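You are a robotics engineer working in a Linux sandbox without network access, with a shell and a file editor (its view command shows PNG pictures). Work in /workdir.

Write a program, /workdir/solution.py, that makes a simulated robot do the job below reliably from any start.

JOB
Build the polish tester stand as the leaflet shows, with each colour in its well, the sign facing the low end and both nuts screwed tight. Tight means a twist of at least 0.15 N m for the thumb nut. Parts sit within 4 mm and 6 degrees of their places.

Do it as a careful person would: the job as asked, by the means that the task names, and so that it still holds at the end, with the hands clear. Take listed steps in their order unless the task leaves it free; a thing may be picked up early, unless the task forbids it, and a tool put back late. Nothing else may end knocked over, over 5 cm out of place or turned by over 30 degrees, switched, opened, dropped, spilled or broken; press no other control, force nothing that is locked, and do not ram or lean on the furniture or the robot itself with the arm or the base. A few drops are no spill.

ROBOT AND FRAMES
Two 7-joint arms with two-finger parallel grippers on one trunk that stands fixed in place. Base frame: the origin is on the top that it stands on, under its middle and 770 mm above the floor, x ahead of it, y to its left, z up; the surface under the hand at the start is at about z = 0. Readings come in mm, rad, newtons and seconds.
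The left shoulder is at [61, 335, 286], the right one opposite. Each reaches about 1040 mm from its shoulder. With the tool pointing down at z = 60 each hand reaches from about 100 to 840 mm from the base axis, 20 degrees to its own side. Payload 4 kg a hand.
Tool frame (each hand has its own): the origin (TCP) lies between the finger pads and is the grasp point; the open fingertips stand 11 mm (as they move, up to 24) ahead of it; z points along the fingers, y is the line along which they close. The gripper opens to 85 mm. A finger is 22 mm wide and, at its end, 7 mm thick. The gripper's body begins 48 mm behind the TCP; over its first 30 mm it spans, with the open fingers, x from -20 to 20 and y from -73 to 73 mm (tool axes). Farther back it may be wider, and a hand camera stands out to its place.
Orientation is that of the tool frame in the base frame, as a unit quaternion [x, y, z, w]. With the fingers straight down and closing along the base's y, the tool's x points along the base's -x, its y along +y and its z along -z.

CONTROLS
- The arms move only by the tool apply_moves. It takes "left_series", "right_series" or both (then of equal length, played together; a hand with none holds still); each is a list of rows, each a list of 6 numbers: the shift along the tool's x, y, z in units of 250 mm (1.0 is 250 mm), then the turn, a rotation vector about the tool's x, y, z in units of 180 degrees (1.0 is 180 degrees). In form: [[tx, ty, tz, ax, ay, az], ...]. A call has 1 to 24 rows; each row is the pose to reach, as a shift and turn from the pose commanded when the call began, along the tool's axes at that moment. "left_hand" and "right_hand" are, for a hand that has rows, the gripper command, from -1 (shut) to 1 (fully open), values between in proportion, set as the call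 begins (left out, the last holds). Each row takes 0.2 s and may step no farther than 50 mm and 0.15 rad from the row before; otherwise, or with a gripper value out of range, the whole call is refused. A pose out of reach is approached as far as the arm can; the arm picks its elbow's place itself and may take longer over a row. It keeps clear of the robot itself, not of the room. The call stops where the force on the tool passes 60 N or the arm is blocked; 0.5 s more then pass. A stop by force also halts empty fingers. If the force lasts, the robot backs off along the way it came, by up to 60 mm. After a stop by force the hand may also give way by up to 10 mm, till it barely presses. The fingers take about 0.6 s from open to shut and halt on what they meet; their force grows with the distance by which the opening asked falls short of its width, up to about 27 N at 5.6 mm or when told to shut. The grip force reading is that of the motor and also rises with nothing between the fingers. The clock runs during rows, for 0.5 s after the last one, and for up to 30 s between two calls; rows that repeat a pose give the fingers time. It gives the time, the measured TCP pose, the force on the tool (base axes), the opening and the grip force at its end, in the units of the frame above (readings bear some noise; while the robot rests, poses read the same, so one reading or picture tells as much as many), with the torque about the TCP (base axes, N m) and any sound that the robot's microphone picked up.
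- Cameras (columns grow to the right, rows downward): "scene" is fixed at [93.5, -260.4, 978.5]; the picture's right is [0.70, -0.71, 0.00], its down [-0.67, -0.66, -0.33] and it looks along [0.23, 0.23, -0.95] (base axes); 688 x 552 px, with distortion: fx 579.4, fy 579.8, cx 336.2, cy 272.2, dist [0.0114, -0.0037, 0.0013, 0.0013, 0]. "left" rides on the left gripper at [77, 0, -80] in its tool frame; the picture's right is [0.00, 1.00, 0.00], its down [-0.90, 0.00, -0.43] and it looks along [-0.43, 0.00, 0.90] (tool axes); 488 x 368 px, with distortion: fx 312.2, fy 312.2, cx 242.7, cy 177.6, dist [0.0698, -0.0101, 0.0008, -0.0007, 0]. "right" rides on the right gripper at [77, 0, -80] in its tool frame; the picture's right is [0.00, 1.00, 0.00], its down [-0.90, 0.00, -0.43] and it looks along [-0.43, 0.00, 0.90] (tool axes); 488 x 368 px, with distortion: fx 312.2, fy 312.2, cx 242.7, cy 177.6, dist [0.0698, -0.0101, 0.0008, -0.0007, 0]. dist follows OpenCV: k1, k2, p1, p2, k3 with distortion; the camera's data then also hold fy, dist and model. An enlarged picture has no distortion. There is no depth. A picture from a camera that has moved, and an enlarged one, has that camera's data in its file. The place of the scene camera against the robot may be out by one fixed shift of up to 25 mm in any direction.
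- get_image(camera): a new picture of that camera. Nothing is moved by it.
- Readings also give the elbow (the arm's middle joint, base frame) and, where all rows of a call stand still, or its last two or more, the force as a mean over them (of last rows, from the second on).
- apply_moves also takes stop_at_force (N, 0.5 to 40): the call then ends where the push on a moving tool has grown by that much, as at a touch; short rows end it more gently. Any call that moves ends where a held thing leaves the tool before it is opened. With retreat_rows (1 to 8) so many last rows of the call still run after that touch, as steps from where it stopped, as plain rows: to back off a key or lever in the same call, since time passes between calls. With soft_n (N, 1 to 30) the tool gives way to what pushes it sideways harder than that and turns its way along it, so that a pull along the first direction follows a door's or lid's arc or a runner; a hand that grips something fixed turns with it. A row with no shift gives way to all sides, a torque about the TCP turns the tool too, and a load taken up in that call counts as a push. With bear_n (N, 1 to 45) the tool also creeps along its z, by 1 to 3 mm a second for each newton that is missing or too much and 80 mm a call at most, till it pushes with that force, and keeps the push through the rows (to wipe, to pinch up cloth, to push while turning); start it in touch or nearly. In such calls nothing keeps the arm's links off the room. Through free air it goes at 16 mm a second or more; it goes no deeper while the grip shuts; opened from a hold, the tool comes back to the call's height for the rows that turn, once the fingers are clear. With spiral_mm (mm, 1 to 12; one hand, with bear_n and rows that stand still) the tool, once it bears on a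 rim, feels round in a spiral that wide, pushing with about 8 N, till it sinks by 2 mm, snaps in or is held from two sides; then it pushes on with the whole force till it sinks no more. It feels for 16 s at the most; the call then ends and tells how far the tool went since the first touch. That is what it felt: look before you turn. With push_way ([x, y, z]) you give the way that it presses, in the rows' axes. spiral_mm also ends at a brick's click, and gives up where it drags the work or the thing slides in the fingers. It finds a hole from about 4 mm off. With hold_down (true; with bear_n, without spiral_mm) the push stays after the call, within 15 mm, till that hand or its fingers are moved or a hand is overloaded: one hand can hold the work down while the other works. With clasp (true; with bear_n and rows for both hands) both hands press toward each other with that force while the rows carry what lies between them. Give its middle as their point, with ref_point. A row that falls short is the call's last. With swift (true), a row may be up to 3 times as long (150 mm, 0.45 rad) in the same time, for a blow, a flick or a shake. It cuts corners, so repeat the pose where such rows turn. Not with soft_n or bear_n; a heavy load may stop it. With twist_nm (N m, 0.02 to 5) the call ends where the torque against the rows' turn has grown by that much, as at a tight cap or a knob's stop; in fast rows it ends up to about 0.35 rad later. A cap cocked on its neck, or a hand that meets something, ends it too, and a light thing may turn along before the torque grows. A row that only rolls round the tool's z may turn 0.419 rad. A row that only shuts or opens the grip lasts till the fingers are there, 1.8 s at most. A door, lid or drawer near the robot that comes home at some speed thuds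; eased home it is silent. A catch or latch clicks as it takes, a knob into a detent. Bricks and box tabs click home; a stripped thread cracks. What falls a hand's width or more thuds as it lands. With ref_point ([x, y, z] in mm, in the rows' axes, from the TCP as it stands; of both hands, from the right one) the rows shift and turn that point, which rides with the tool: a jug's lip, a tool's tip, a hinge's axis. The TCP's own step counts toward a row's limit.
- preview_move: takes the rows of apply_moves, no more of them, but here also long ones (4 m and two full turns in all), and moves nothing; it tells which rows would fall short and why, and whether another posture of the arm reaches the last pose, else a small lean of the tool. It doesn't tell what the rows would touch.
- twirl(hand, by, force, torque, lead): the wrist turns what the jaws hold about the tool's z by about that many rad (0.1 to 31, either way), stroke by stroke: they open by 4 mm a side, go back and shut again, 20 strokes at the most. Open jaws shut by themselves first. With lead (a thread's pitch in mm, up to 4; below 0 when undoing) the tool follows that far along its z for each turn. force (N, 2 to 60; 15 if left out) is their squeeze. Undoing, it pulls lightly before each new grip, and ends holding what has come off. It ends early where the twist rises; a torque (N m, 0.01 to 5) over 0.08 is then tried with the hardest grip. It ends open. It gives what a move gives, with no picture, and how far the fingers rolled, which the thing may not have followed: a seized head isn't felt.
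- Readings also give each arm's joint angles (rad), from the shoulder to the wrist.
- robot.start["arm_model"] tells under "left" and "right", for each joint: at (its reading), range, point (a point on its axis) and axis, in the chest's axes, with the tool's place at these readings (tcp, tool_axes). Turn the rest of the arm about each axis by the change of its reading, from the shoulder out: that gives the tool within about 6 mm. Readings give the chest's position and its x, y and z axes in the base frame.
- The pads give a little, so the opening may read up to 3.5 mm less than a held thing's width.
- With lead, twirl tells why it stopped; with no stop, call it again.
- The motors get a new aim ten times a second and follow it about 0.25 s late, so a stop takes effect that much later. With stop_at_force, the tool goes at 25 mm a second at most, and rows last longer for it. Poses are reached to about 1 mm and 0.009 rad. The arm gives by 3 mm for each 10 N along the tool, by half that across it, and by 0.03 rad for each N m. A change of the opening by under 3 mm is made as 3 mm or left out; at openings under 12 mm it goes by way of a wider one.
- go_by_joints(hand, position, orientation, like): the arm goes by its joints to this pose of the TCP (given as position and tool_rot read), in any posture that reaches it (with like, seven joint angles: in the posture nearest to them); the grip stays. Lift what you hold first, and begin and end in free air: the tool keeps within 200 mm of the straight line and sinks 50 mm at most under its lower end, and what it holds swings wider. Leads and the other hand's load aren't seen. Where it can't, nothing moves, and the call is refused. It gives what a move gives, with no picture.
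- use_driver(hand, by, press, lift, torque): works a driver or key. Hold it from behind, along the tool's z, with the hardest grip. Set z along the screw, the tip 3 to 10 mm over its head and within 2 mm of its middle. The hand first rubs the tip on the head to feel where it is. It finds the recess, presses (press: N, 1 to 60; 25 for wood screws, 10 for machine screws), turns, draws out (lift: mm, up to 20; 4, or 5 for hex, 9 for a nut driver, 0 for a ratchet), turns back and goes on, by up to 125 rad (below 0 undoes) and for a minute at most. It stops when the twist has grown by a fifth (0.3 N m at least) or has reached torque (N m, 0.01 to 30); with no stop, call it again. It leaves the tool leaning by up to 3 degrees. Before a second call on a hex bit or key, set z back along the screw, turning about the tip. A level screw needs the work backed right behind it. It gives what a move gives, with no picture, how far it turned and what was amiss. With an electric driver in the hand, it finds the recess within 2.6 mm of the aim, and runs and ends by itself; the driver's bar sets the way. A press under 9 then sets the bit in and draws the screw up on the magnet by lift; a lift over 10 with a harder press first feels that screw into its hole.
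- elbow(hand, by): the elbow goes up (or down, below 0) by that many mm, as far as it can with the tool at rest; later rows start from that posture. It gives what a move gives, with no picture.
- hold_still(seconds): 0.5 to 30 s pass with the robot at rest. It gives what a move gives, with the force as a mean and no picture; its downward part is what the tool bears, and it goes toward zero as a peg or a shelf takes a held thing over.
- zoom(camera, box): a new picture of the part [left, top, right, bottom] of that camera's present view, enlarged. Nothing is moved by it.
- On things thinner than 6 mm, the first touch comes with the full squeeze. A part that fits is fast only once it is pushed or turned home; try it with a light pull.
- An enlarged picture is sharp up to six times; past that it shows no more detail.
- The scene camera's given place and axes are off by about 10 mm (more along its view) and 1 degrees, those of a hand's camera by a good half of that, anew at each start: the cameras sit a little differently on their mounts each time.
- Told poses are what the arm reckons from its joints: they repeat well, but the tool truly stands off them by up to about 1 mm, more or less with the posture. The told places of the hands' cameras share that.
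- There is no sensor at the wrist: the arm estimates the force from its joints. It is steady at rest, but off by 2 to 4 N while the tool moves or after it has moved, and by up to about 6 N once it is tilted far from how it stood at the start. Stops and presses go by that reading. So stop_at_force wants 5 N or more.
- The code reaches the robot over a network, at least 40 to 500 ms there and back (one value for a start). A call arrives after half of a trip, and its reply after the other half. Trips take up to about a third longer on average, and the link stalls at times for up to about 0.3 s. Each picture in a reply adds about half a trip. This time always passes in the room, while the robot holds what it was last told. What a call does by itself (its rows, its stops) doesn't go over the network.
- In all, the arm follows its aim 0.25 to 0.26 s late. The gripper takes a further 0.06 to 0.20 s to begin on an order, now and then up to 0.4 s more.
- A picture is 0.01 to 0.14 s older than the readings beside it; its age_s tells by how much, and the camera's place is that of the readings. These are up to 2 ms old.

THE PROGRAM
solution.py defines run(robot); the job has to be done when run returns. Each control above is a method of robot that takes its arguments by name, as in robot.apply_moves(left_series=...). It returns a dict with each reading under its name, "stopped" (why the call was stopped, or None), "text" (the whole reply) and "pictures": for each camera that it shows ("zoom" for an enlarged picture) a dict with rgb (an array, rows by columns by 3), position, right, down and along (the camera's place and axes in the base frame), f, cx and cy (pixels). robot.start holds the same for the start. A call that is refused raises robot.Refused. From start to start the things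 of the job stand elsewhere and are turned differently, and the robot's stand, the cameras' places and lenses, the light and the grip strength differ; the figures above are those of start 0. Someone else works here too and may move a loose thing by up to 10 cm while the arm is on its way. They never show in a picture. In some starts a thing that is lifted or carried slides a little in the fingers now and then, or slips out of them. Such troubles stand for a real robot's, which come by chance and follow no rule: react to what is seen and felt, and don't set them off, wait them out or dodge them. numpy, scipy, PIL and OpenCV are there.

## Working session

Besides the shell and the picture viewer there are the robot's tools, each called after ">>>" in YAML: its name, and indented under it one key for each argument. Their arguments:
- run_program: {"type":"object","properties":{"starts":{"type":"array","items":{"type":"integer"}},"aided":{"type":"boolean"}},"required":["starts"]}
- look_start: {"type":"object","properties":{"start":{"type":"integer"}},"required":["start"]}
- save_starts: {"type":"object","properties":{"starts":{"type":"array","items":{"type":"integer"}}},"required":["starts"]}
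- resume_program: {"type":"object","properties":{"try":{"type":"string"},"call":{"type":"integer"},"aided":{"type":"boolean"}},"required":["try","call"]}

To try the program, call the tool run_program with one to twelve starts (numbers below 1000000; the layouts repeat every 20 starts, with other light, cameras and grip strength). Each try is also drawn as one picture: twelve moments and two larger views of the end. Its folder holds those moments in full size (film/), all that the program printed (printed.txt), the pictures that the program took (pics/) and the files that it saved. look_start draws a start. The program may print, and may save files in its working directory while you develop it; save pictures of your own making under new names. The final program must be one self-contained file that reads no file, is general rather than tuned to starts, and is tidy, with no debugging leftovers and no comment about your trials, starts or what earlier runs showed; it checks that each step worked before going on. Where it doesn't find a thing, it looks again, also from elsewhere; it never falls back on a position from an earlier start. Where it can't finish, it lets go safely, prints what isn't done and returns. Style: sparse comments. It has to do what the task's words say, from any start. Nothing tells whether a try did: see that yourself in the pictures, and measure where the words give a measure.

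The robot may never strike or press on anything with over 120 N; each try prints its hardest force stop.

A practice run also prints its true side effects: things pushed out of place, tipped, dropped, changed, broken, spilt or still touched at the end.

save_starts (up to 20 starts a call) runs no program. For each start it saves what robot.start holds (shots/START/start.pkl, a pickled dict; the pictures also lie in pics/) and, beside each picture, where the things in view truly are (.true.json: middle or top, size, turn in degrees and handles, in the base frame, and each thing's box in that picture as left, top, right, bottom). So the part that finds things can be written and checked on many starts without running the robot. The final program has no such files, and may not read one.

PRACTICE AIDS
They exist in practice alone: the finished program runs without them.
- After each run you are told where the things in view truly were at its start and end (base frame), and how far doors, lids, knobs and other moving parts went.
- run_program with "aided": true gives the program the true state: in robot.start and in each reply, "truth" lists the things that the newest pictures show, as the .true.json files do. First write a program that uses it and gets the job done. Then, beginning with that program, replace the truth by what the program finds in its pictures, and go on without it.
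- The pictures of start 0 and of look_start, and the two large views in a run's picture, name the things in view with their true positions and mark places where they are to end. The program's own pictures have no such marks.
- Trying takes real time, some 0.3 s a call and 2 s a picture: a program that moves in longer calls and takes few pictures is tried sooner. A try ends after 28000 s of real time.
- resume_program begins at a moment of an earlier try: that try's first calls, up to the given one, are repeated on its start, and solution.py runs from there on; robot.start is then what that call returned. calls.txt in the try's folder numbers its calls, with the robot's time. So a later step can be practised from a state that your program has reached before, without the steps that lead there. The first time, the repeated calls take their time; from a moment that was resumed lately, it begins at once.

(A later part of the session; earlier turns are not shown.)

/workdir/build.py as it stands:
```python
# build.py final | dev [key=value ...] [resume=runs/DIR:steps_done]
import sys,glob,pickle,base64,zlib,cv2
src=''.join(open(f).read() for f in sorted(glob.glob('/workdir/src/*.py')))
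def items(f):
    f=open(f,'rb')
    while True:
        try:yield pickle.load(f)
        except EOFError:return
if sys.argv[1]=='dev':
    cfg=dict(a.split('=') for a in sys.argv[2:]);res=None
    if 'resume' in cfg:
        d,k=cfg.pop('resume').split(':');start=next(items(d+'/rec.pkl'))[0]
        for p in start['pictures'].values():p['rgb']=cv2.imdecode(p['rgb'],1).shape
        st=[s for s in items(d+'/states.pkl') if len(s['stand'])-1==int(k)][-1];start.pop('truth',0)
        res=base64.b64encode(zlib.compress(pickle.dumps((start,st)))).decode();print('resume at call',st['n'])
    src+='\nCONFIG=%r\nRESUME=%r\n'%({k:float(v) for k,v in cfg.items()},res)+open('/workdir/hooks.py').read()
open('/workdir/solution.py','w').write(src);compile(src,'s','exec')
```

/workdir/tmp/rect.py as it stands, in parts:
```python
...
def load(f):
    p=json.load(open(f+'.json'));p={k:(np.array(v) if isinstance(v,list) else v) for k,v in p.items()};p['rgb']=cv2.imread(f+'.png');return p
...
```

```bash
cd /workdir; for s in 61 62 64 67; do echo "--- $s"; grep -E "SETBACK|DROP|rediscover|plan|study|apply_moves|forget|END|VERIFY" runs/015_start$s/log.txt | cut -c1-170 | sed 's/<run_path>.Setback//'; done; python3 - <<'E'
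import pickle,collections
def items(f):
    f=open(f,'rb')
    while True:
        try:yield pickle.load(f)
        except EOFError:return
for s in (62,):
    it=items('/workdir/runs/015_start%d/rec.pkl'%s);next(it);c=collections.Counter();T=collections.Counter();R=collections.Counter();t=0
    for n,name,k,r in it:
        key=name+':'+','.join(x for x in k if x in('stop_at_force','twist_nm','swift'))
        c[key]+=1;T[key]+=r.get('t',t)-t;t=r.get('t',t);R[key]+=r['real']
    print({k:(c[k],round(T[k]),round(R[k])) for k in c})
E
```

```text
--- 61
[3 24s] apply_moves right hand out of reach, approached as far as the arm can: row 7 (row 7: joint 6, 7 at its end (1 is at the shoulder); short by 16.0 mm and 0.192 rad)
[4 27s] SETBACK : the right arm stopped: it fell short
[7 51s] apply_moves right hand out of reach, approached as far as the arm can: row 6 (row 6: joint 6, 7 at its end (1 is at the shoulder); short by 3.0 mm and 0.052 rad)
[8 57s] SETBACK : the right arm stopped: it fell short
[36 118s] plan side right w10 (0.0 55.0 134.8 | 127.3 127.3 0.0) tilts [0. 0.] True 1.63
[38 132s] plan side right w10 (0.0 55.0 134.8 | 127.3 127.3 0.0) tilts [0. 0.] True 1.65
[41 140s] study 0.83 (1.1 -0.2 1.1 | 0.2 -0.3 -0.2) [ 405.3 -381.    92.8] 1.00
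[60 170s] plan side right w10 (0.0 55.0 127.8 | 127.3 127.3 0.0) tilts [0. 0.] True 0.85
[63 178s] plan side right w10 (0.0 55.0 127.8 | 127.3 127.3 0.0) tilts [0. 0.] True 0.85
[66 185s] study 0.75 (1.0 0.3 1.0 | 0.4 0.0 0.5) [ 405.  -436.3   92.5] 1.00
[71 193s] DROP side [ 414.9 -413.1  300.7]
[73 196s] forget side
[74 198s] SETBACK <run_path>.Slip: it slipped out of the fingers
[82 208s] rediscover side (array([ 496.1, -305.6,   19.4]), '(500.6 -390.1 19.5 | -72.6 -61.9 -58.0)') 23 s
[82 208s] plan side left w24 (22.6 55.0 113.1 | 155.9 0.0 -90.0) tilts [32. 60.] False 7.90
[85 240s] forget orange tester
[85 240s] forget side
[85 240s] SETBACK : there is no way to take it
[94 258s] rediscover side (array([ 496.3, -305.4,   19.4]), '(500.8 -389.9 19.5 | -72.6 -62.0 -58.0)') 23 s
[94 258s] plan side left w24 (22.6 55.0 113.1 | 155.9 0.0 -90.0) tilts [32. 60.] False 8.49
[97 290s] forget side
[97 290s] SETBACK : there is no way to take it
[106 308s] rediscover side (array([ 496.6, -305.8,   18.9]), '(501.1 -390.3 19.2 | -72.7 -62.1 -58.0)') 24 s
[106 308s] plan side left w24 (22.6 55.0 113.1 | 155.9 0.0 -90.0) tilts [32. 60.] False 8.96
[109 341s] forget side
[109 341s] SETBACK : there is no way to take it
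[118 357s] rediscover side (array([ 496.3, -305.4,   19.5]), '(500.8 -389.9 19.6 | -72.7 -62.0 -58.0)') 24 s
[118 357s] plan side left w24 (22.6 55.0 113.1 | 155.9 0.0 -90.0) tilts [32. 60.] False 10.73
[120 386s] forget side
[120 386s] SETBACK : there is no way to take it
[120 386s] END real 737 s
--- 62
[28 53s] plan side right w10 (0.0 55.0 134.8 | 127.3 127.3 0.0) tilts [0. 0.] True 1.59
[30 67s] plan side right w10 (0.0 55.0 134.8 | 127.3 127.3 0.0) tilts [1. 0.] True 1.59
[33 72s] study 0.82 (-0.2 0.2 0.7 | 0.2 0.5 0.7) [ 354.6 -279.9   92.7] 1.00
[38 81s] DROP side [ 376.6 -123.1  299.9]
[39 83s] apply_moves heard: thud
[40 84s] forget side
[41 85s] SETBACK <run_path>.Slip: it slipped out of the fingers
[49 97s] rediscover side (array([ 505.1, -214.6,   70.9]), '(439.1 -161.9 75.8 | -50.8 99.4 -96.0)') 24 s
[57 133s] plan side right w10 (0.0 -13.6 61.9 | -90.7 90.7 52.4) tilts [33. 60.] False 6.38
[59 140s] plan side right w10 (0.0 -13.6 61.9 | -90.7 90.7 52.4) tilts [35. 60.] False 6.45
[62 147s] study 0.28 (-0.7 1.9 0.9 | 0.6 0.3 0.3) [ 517.5 -224.5   68.3] -0.07
[62 147s] forget side
[62 147s] SETBACK : it doesn't look as expected
[71 160s] rediscover side (array([ 504.8, -214.8,   71.4]), '(439.1 -161.8 76.4 | -50.6 99.6 -96.1)') 18 s
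[71 160s] plan side right w10 (0.0 -13.6 61.9 | -90.7 90.7 52.4) tilts [33. 60.] False 7.03
[73 182s] plan side right w10 (0.0 -13.6 61.9 | -90.7 90.7 52.4) tilts [34. 60.] False 7.03
[75 186s] study 0.73 (-0.8 0.9 0.2 | 0.0 0.4 0.5) [ 504.5 -214.6   71.3] -0.06
[90 215s] plan side left w10 (0.0 55.0 127.8 | 127.3 -127.3 0.0) tilts [1. 0.] True 0.62
[93 224s] plan side left w10 (0.0 55.0 127.8 | 127.3 -127.3 0.0) tilts [1. 0.] True 0.46
[97 234s] study 0.62 (0.4 0.9 1.7 | 1.2 -0.8 -0.8) [389.3 230.1  94.3] 1.00
[116 265s] plan side right w24 (0.0 55.0 126.1 | 180.0 -0.0 0.0) tilts [0. 0.] True 2.19
[120 275s] plan side right w24 (0.0 55.0 126.1 | 180.0 -0.0 0.0) tilts [0. 0.] True 2.04
[123 281s] study 0.79 (0.4 -0.7 0.3 | -0.0 -0.2 -0.2) [ 354.4 -333.8   92. ] 1.00
[128 290s] DROP side [ 366.1 -309.8  300.4]
[129 292s] apply_moves heard: thud
[130 293s] forget side
[131 294s] SETBACK <run_path>.Slip: it slipped out of the fingers
[139 304s] rediscover side (array([ 374.9, -302.4,  104.8]), '(375.1 -302.4 20.2 | 0.0 -0.1 -56.7)') 23 s
[139 304s] plan side right w10 (0.0 55.0 127.8 | 127.3 -127.3 0.0) tilts [0. 0.] True 0.41
[141 330s] plan side right w10 (0.0 55.0 127.8 | 127.3 -127.3 0.0) tilts [1. 0.] True 0.40
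[144 335s] study 0.73 (0.1 -0.3 -1.9 | -0.8 0.1 0.0) [ 374.4 -302.5  105.1] 1.00
[164 369s] END real 778 s
--- 64
[28 47s] plan side right w10 (0.0 55.0 134.8 | 127.3 -127.3 0.0) tilts [0. 0.] True 1.18
[31 65s] plan side right w10 (0.0 55.0 134.8 | 127.3 -127.3 0.0) tilts [0. 0.] True 1.27
[34 71s] study 0.73 (-0.8 -0.7 -0.0 | -0.5 0.4 0.5) [ 416.1 -427.6   92. ] 1.00
[39 78s] DROP side [ 416.4 -427.9  212.2]
[41 80s] forget side
[42 81s] SETBACK <run_path>.Slip: it slipped out of the fingers
[50 92s] rediscover side (array([ 421.7, -428.1,   92.9]), '(421.4 -428.4 8.3 | -0.3 -0.0 -85.9)') 24 s
[50 92s] plan side right w10 (0.0 55.0 134.8 | 127.3 -127.3 0.0) tilts [0. 0.] True 1.31
[52 118s] plan side right w10 (0.0 55.0 134.8 | 127.3 -127.3 0.0) tilts [0. 0.] True 1.31
[55 124s] study 0.75 (-0.8 -0.2 -1.0 | -0.6 0.4 0.4) [ 421.4 -427.7   91.9] 1.00
[75 158s] plan side right w10 (0.0 55.0 127.8 | 127.3 -127.3 0.0) tilts [0. 0.] True 0.62
[78 169s] plan side right w10 (0.0 55.0 127.8 | 127.3 -127.3 0.0) tilts [0. 0.] True 0.63
[80 172s] study 0.73 (-0.9 -1.0 0.2 | -0.7 0.4 0.4) [ 420.1 -482.4   92.2] 1.00
[85 181s] DROP side [ 432.3 -444.6  300.1]
[86 182s] apply_moves heard: thud
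[87 183s] forget side
[88 184s] SETBACK <run_path>.Slip: it slipped out of the fingers
[96 194s] rediscover side (array([ 414.6, -270.8,   49.9]), '(416.2 -355.4 49.7 | -81.6 -44.0 -42.5)') 24 s
[96 194s] plan side right w24 (22.6 55.0 113.1 | 155.9 0.0 -90.0) tilts [44. 60.] False 7.88
[98 221s] plan side right w24 (22.6 55.0 113.1 | 155.9 0.0 -90.0) tilts [44. 60.] False 7.97
[100 226s] study 0.90 (1.6 -1.1 -0.1 | 0.0 -0.0 0.4) [ 413.8 -271.1   50.6] 0.00
[115 252s] plan side right w10 (0.0 55.0 127.8 | 127.3 -127.3 0.0) tilts [1. 0.] True 0.46
[118 259s] plan side right w10 (0.0 55.0 127.8 | 127.3 -127.3 0.0) tilts [0. 0.] True 0.45
[120 261s] study 0.75 (-0.3 -0.1 0.3 | 0.1 -0.1 -0.2) [447.8 212.5  92.6] 1.00
[138 286s] END real 643 s
--- 67
[27 53s] plan side right w10 (0.0 55.0 134.8 | 127.3 127.3 0.0) tilts [0. 0.] True 1.35
[29 67s] plan side right w10 (0.0 55.0 134.8 | 127.3 127.3 0.0) tilts [0. 0.] True 1.35
[33 76s] study 0.90 (0.3 -0.4 1.2 | 0.0 0.1 0.6) [ 363.4 -279.    92.3] 1.00
[38 88s] DROP side [259.6  20.8 300.3]
[39 89s] apply_moves heard: thud
[40 90s] forget side
[41 91s] SETBACK <run_path>.Slip: it slipped out of the fingers
[50 108s] rediscover side (array([260.8,  16.5, 104.9]), '(257.1 24.6 20.8 | 5.9 1.3 23.8)') 20 s
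[59 147s] plan side left w10 (0.0 55.0 127.8 | 127.3 -127.3 0.0) tilts [6. 0.] True 0.41
[61 152s] plan side left w10 (0.0 55.0 127.8 | 127.3 -127.3 0.0) tilts [7. 0.] True 0.42
[64 157s] study 0.65 (0.7 -0.1 -1.3 | -0.5 -0.6 -0.3) [260.6  16.2 105.4] 0.99
[82 182s] plan side right w10 (0.0 55.0 127.8 | 127.3 127.3 0.0) tilts [0. 0.] True 0.99
[84 189s] plan side right w10 (0.0 55.0 127.8 | 127.3 127.3 0.0) tilts [0. 0.] True 0.84
[87 197s] study 0.87 (0.3 -0.6 1.3 | 0.2 -0.1 0.2) [ 365.5 -334.    92.3] 1.00
[92 209s] DROP side [393.8  80.4 300.4]
[93 210s] apply_moves heard: thud
[94 211s] forget side
[95 212s] SETBACK <run_path>.Slip: it slipped out of the fingers
[104 229s] rediscover side (array([394.1,  79.1,  98.4]), '(393.7 79.0 13.8 | -0.0 0.3 23.8)') 20 s
[117 270s] END real 590 s
{'elbow:': (4, 14, 15), 'apply_moves:swift': (37, 192, 214), 'zoom:': (56, 0, 176), 'go_by_joints:': (6, 25, 33), 'apply_moves:': (49, 106, 180), 'apply_moves:stop_at_force': (12, 32, 48)}
```

View /workdir/runs/015_start61/film.png

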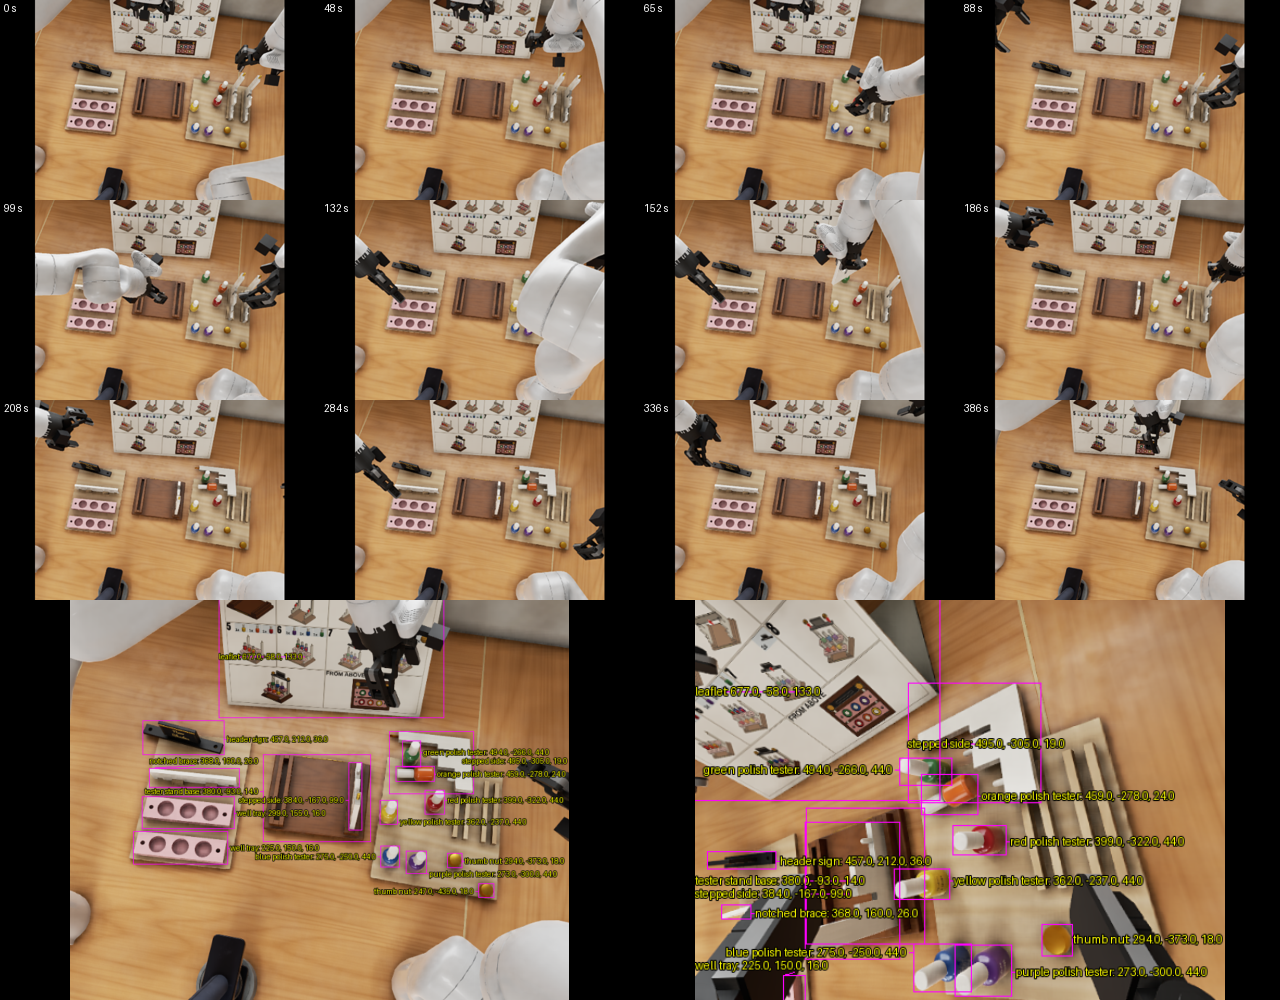

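```bash
cd /workdir; wc -l src/*.py hooks.py build.py; ls runs | tail -20; nproc
```

```text
    90 src/a_geom.py
   207 src/b_shapes.py
   216 src/c_fit.py
   230 src/d_find.py
   328 src/e_scene.py
   236 src/f_arm.py
   135 src/g_plan.py
   567 src/h_job.py
   121 hooks.py
    17 build.py
  2147 total
011_start0
011_start12
011_start2
011_start8
012_start41
012_start42
012_start45
012_start46
013_start41
013_start43
013_start44
013_start45
014_start53
014_start59
014_start60
014_start65
015_start61
015_start62
015_start64
015_start67
2
```

```bash
cd /workdir; cat src/a_geom.py src/b_shapes.py
```

```text
from collections import Counter
from contextlib import suppress
from functools import cached_property, lru_cache

import cv2
import numpy as np
from scipy.ndimage import uniform_filter
from scipy.spatial.transform import Rotation
from scipy.stats import qmc

HANDS = ("left", "right")
UP = np.array([0.0, 0.0, 1.0])
rad = np.radians


# ---------------------------------------------------------------- geometry

def unit(v):
    v = np.asarray(v, float)
    return v / (np.linalg.norm(v, axis=-1, keepdims=True) + 1e-12)


def wrap(a):
    return (a + np.pi) % (2 * np.pi) - np.pi


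def pose(p=(0, 0, 0), R=np.eye(3)):
    T = np.eye(4)
    T[:3, :3], T[:3, 3] = R, p
    return T


def turn(w):
    return Rotation.from_rotvec(w).as_matrix()


def turn_of(R):
    return Rotation.from_matrix(R[..., :3, :3]).as_rotvec()


def rx(a):
    return pose(R=turn([a, 0, 0]))


def ry(a):
    return pose(R=turn([0, a, 0]))


def rz(a):
    return pose(R=turn([0, 0, a]))


def at(x=0.0, y=0.0, z=0.0):
    return pose((x, y, z))


def inv(T):
    return pose(-T[:3, :3].T @ T[:3, 3], T[:3, :3].T)


def carry(T, P):
    """Points P (n, 3) taken through one pose or a stack of poses."""
    return np.asarray(P, float) @ np.swapaxes(T[..., :3, :3], -1, -2) + T[..., None, :3, 3]


def place(T, p):
    return T[:3, :3] @ np.asarray(p, float) + T[:3, 3]


def heading(T):
    return np.arctan2(T[1, 0], T[0, 0])


def apart(A, B):
    """Distance (mm) and angle (rad) between two poses."""
    return np.linalg.norm(A[:3, 3] - B[:3, 3]), np.linalg.norm(turn_of(A[:3, :3].T @ B[:3, :3]))


def between(A, B, s):
    w = turn_of(A[:3, :3].T @ B[:3, :3])
    return pose(A[:3, 3] * (1 - s) + B[:3, 3] * s, A[:3, :3] @ turn(w * s))


def swing_to(a, b):
    """The smallest turn, as a rotation vector, that takes direction a to direction b."""
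    n = np.cross(a, b)
    return unit(n) * np.arctan2(np.linalg.norm(n, axis=-1), np.sum(a * b, axis=-1))[..., None]


DOWN = rx(np.pi)


# ---------------------------------------------------------------- shapes (mm, origin under the part)

def box(x0, x1, y0, y1, z0, z1):
    return np.array([[x0, y0, z0], [x1, y1, z1]], float)


def mirrored(*boxes):
    return list(boxes) + [box(-b[1, 0], -b[0, 0], b[0, 1], b[1, 1], b[0, 2], b[1, 2]) for b in boxes]


def box_distance(P, B):
    """Signed distance of points (..., 3) from boxes (m, 2, 3), as (..., m)."""
    d = np.abs(P[..., None, :] - B.mean(1)) - (B[:, 1] - B[:, 0]) / 2
    return np.linalg.norm(np.maximum(d, 0), axis=-1) + np.minimum(d.max(-1), 0)


def ring(n):
    a = np.arange(n) * 2 * np.pi / n
    return np.c_[np.cos(a), np.sin(a), np.zeros(n)]


class Shape:
    """Boxes, solids turned about an upright axis (x, y, [(radius, z), ...]) and round holes (x, y, z, radius, facing)."""

    def __init__(self, boxes=(), turned=(), holes=()):
        self.boxes = np.array(boxes, float).reshape(-1, 2, 3)
        self.turned = [(np.array([x, y, 0.0]), np.array(p, float)) for x, y, p in turned]
        self.holes = holes
        drums = [(c[0], c[1], (a[0] + b[0]) / 2, a[1], b[1]) for c, p in self.turned for a, b in zip(p, p[1:]) if b[1] > a[1]]
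        self.drums = np.array(drums, float).reshape(-1, 5)
        self.hull = np.array([*self.boxes, *(box(x - r, x + r, y - r, y + r, a, b) for x, y, r, a, b in drums)])
        self.lo, self.hi = self.hull[:, 0].min(0), self.hull[:, 1].max(0)
        self.middle, self.radius = (self.lo + self.hi) / 2, np.linalg.norm(self.hi - self.lo) / 2

    def distance(self, P):
        x, y, r, a, b = self.drums.T
        u, v = np.hypot(P[..., :1] - x, P[..., 1:2] - y) - r, np.abs(P[..., 2:] - (a + b) / 2) - (b - a) / 2
        d = np.hypot(np.maximum(u, 0), np.maximum(v, 0)) + np.minimum(np.maximum(u, v), 0)
        return np.concatenate([box_distance(P, self.boxes), d], -1).min(-1)

    @cached_property
    def edges(self):
        """Samples of the edges: place, direction and the normals of the two faces that meet there."""
        out, E = [], np.eye(3)
        for b in self.boxes:
            for k in range(3):
                i, j = (k + 1) % 3, (k + 2) % 3
                n = max(1, int((b[1, k] - b[0, k] - 2) / min(3, (b[1, k] - b[0, k]) / 5 + 0.5)))
                for si, sj in ((0, 0), (0, 1), (1, 0), (1, 1)):
                    P = np.zeros((n, 3))
                    P[:, k] = b[0, k] + 1 + (np.arange(n) + 0.5) / n * (b[1, k] - b[0, k] - 2)
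                    P[:, i], P[:, j] = b[si, i], b[sj, j]
                    u, v = E[i] * (2 * si - 1), E[j] * (2 * sj - 1)
                    free = np.all([self.distance(P + 0.2 * w) > 0 for w in (u + v, u - v, v - u)], 0)
                    out += [(p, E[k], u, v) for p in P[free]]
        for x, y, z, r, facing in self.holes:
            out += [((x, y, z) + r * d, np.cross(UP, d), facing * UP, -d) for d in ring(int(16 + r))]
        for c, profile in self.turned:
            normals = self.profile_normals(profile)
            for (r, z), a, b in zip(profile[1:], normals, normals[1:]):
                out += [(c + r * d + z * UP, np.cross(UP, d), a[0] * d + a[1] * UP, b[0] * d + b[1] * UP) for d in ring(int(12 + 2 * r))]
        return np.array(out)

    @staticmethod
    def profile_normals(profile):
        d = np.diff(profile, axis=0)
        return unit(np.c_[d[:, 1], -d[:, 0]])

    def outline(self, eye):
        """Edge samples that face an eye (in the shape's frame), the flanks of turned solids included."""
        E = self.edges
        facing = np.einsum("nkj,nj->nk", E[:, 2:], unit(eye - E[:, 0]))
        sharp = np.sum(E[:, 2] * E[:, 3], 1) < 0.65
        out = [E[(facing.max(1) > 0.05) & (sharp | (facing.min(1) < 0.05))]]
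        for c, profile in self.turned:
            e = eye - c
            for a, b, n in zip(profile, profile[1:], self.profile_normals(profile)):
                cos = (a[0] * n[0] - (e[2] - a[1]) * n[1]) / (np.hypot(e[0], e[1]) * n[0] + 1e-9)
                if abs(cos) < 0.97 and b[1] - a[1] > 2:
                    k = int(np.linalg.norm(b - a) / 1.5)
                    S = a + (b - a) * ((np.arange(k) + 0.5) / k)[:, None]
                    for sign in (-1, 1):
                        angle = np.arctan2(e[1], e[0]) + sign * np.arccos(cos)
                        d = np.array([np.cos(angle), np.sin(angle), 0])
                        along, normal = unit((b - a)[0] * d + (b - a)[1] * UP), n[0] * d + n[1] * UP
                        out.append(np.array([(c + r * d + z * UP, along, normal, normal) for r, z in S]))
        return np.concatenate(out)

    def hides(self, P, eye, grow=0.0):
        """Whether the shape stands between each point and the eye, all in its own frame."""
        D = eye - P
        D[np.abs(D) < 1e-6] = 1e-6
        hidden = np.zeros(len(P), bool)
        if len(self.boxes):
            a = (self.boxes[:, 0] - grow - P[:, None]) / D[:, None]
            b = (self.boxes[:, 1] + grow - P[:, None]) / D[:, None]
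            near, far = np.minimum(a, b).max(-1), np.maximum(a, b).min(-1)
            hidden |= (np.minimum(far, 1) > np.maximum(near, 0)).any(1)
        for x, y, r, z0, z1 in self.drums:
            Q, DD = P[:, :2] - (x, y), (D[:, :2] ** 2).sum(1)
            mid = -(Q * D[:, :2]).sum(1) / DD
            half = np.sqrt(np.maximum(mid ** 2 - ((Q ** 2).sum(1) - (r + grow) ** 2) / DD, 0))
            a, b = (z0 - grow - P[:, 2]) / D[:, 2], (z1 + grow - P[:, 2]) / D[:, 2]
            hidden |= np.minimum(np.minimum(mid + half, np.maximum(a, b)), 1) > np.maximum(np.maximum(mid - half, np.minimum(a, b)), 0)
        return hidden

    def silhouette(self):
        """Sets of points whose convex hulls together make up the shape."""
        corners = [np.array(np.meshgrid(*b.T)).reshape(3, -1).T for b in self.boxes]
        return corners + [np.r_[(x, y, a) + r * ring(10), (x, y, b) + r * ring(10)] for x, y, r, a, b in self.drums]

    @cached_property
    def skin(self):
        """Points spread just under the surface."""
        P = qmc.Halton(3, scramble=False).random(6000) * (self.hi - self.lo) + self.lo
        depth = -self.distance(P)
        return P[(depth > 1.5) & (depth < 5)][:70]


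SPAN = 74.0          # slots, pegs and studs lie this far to each side of the stand's middle
WELLS, WELL_Z = (-45.0, 0.0, 45.0), 3.0
PEG_Y, STEP_Z = (-43.0, 9.0), (34.0, 68.0)
NOTCH_Y, NOTCH_Z, POST_Y, POST_Z, STUD_Z = 26.0, 40.7, 55.0, 150.0, 169.2
FLOOR_Z, RAIL_Z, BOARD_Z = 14.0, 28.0, 8.0

BASE = Shape([box(-99.3, 99.3, -81.4, 81.4, 0, 13.2)] + mirrored(
    box(59.6, 68.7, -75.8, 75.8, 13, RAIL_Z), box(79.4, 88.4, -75.8, 75.8, 13, RAIL_Z),
    box(68.7, 79.4, -75.8, -67.2, 13, RAIL_Z), box(68.7, 79.4, 67.2, 75.8, 13, RAIL_Z)))
SIDE = Shape(
    [box(-5, 5, -67, -17, 0, STEP_Z[0]), box(-5, 5, -17, 21.6, 0, STEP_Z[1]), box(-5, 5, 21.6, 30.4, 0, NOTCH_Z),
     box(-5, 5, 30.4, 43, 0, STEP_Z[1]), box(-5, 5, 43, 67, 0, POST_Z)],
    [(0, y, [(3.5, z), (3.5, z + 12.2), (2.3, z + 14.4), (0, z + 14.4)]) for y, z in zip(PEG_Y, STEP_Z)]
    + [(0, POST_Y, [(3, POST_Z), (3, STUD_Z - 1), (2, STUD_Z), (0, STUD_Z)])])
BRACE = Shape([box(-88, 88, -4, 4, 8.2, 35), box(-68.3, 68.3, -4, 4, 0, 8.2)] + mirrored(box(79.7, 88, -4, 4, 0, 8.2)))
TRAY = Shape([box(-87, 87, -22, 22, 0, 15)],
             holes=[(x, 0, 15, 16.2, 1) for x in WELLS] + [(x, 0, z, 4, f) for x in (-SPAN, SPAN) for z, f in ((15, 1), (0, -1))])
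SIGN = Shape([box(-87, 87, -11, 11, 0, 8), box(-40.2, 40.2, -4, 4, 8, 56)], holes=[(x, 0, 8, 4, 1) for x in (-SPAN, SPAN)])
BOTTLE = Shape(turned=[(0, 0, [(0, 0), (14.2, 0), (15.5, 1.5), (15.5, 29), (14.8, 32.5), (12.8, 35.8), (9.5, 38), (7, 38.5),
                               (7, 40), (9.2, 40), (8.8, 72), (0, 72)])])
NUT = Shape(turned=[(0, 0, [(0, 0), (7.8, 0), (7.8, 3), (12.6, 6), (12.8, 15), (10.8, 19.5), (0, 19.5)])], holes=[(0, 0, 0, 3.8, -1)])

BOARDS = Shape([box(-100, 100, -140, 140, 0, BOARD_Z)]), Shape([box(-120, 120, -130, 130, 0, BOARD_Z)])
LEAFLET = Shape([box(-210, 210, 0, 320, 0, 6)])
RACKS = {SIDE: Shape(mirrored(box(6, 14, -67, 67, 0, 13))),
         BRACE: Shape(mirrored(box(24, 56, 4.5, 14, 0, 13), box(24, 56, -14, -4.5, 0, 13)))}

HAND = Shape([box(-22, 22, -66, 66, -95, -48), box(55, 100, -22, 22, -108, -66), box(-66, 0, -24, 24, -122, -70)],
             [(0, 0, [(0, -320), (46, -320), (46, -85), (0, -85)])])
LINK = Shape(turned=[(0, 0, [(0, -50), (55, -50), (55, 390), (0, 390)])])
SHOULDER_POST = Shape(turned=[(0, 0, [(0, 0), (52, 0), (52, 350), (0, 350)])])
MAST = Shape([box(-100, 88, -55, 55, 0, 110), box(-300, 15, -20, 20, 0, 1000)])
CLUTTER = Shape([box(-900, 900, 140, 600, 0, 345), box(-900, 900, 235, 600, 0, 620)])     # past a board's edge, at the table's ends
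WALL = Shape([box(-900, 900, 0, 300, 0, 1000)])

# The ways a thing can lie on a level top, the usual one first.
UPRIGHT, QUARTER = np.eye(4), np.pi / 2
RESTS = {SIDE: [UPRIGHT, ry(QUARTER), ry(-QUARTER)],
         BRACE: [UPRIGHT, rx(QUARTER)],
         TRAY: [UPRIGHT, rx(QUARTER), rx(np.pi)],
         SIGN: [UPRIGHT, rx(rad(-98)), rx(rad(98))],
         BOTTLE: [UPRIGHT, ry(QUARTER), ry(rad(70)), ry(rad(50))],
         NUT: [UPRIGHT, ry(QUARTER), ry(np.pi)]}
ROUND, PLATES = (BOTTLE, NUT), (BASE, LEAFLET, *BOARDS)


def resting(shape, R):
    """The pose in which the shape, turned by R, rests on z = 0 with its middle over the origin."""
    x, y, _ = place(R, shape.middle)
    return at(-x, -y, -carry(R, shape.edges[:, 0])[:, 2].min()) @ R


def nearest_twin(shape, T, like):
    """Of the poses that look the same as T, the one nearest to another."""
    M = T[:3, :3].T @ like[:3, :3]
    a = np.arctan2(M[1, 0] - M[0, 1], M[0, 0] + M[1, 1])
    return T if shape is SIDE else T @ rz(a if shape in ROUND else np.pi * (abs(a) > QUARTER))


class Body:
    """A shape at pose T, which is None while its place isn't known. A part's slot is where it belongs in the base's frame."""

    def __init__(self, shape, T=None, colour=None, name=None):
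        self.shape, self.T, self.colour, self.name = shape, T, colour, name
        self.slot, self.mates, self.last = UPRIGHT, [], None

    @property
    def middle(self):
        return place(self.T, self.shape.middle)

    @property
    def frame(self):
        """Level axes at the body's middle."""
        return pose(self.middle)

    @property
    def points(self):
        return carry(self.T, self.shape.edges[:, 0])

    @property
    def heights(self):
        z = self.points[:, 2]
        return z.min(), z.max()

    def forget(self):
        self.last, self.T = self.middle, None
```

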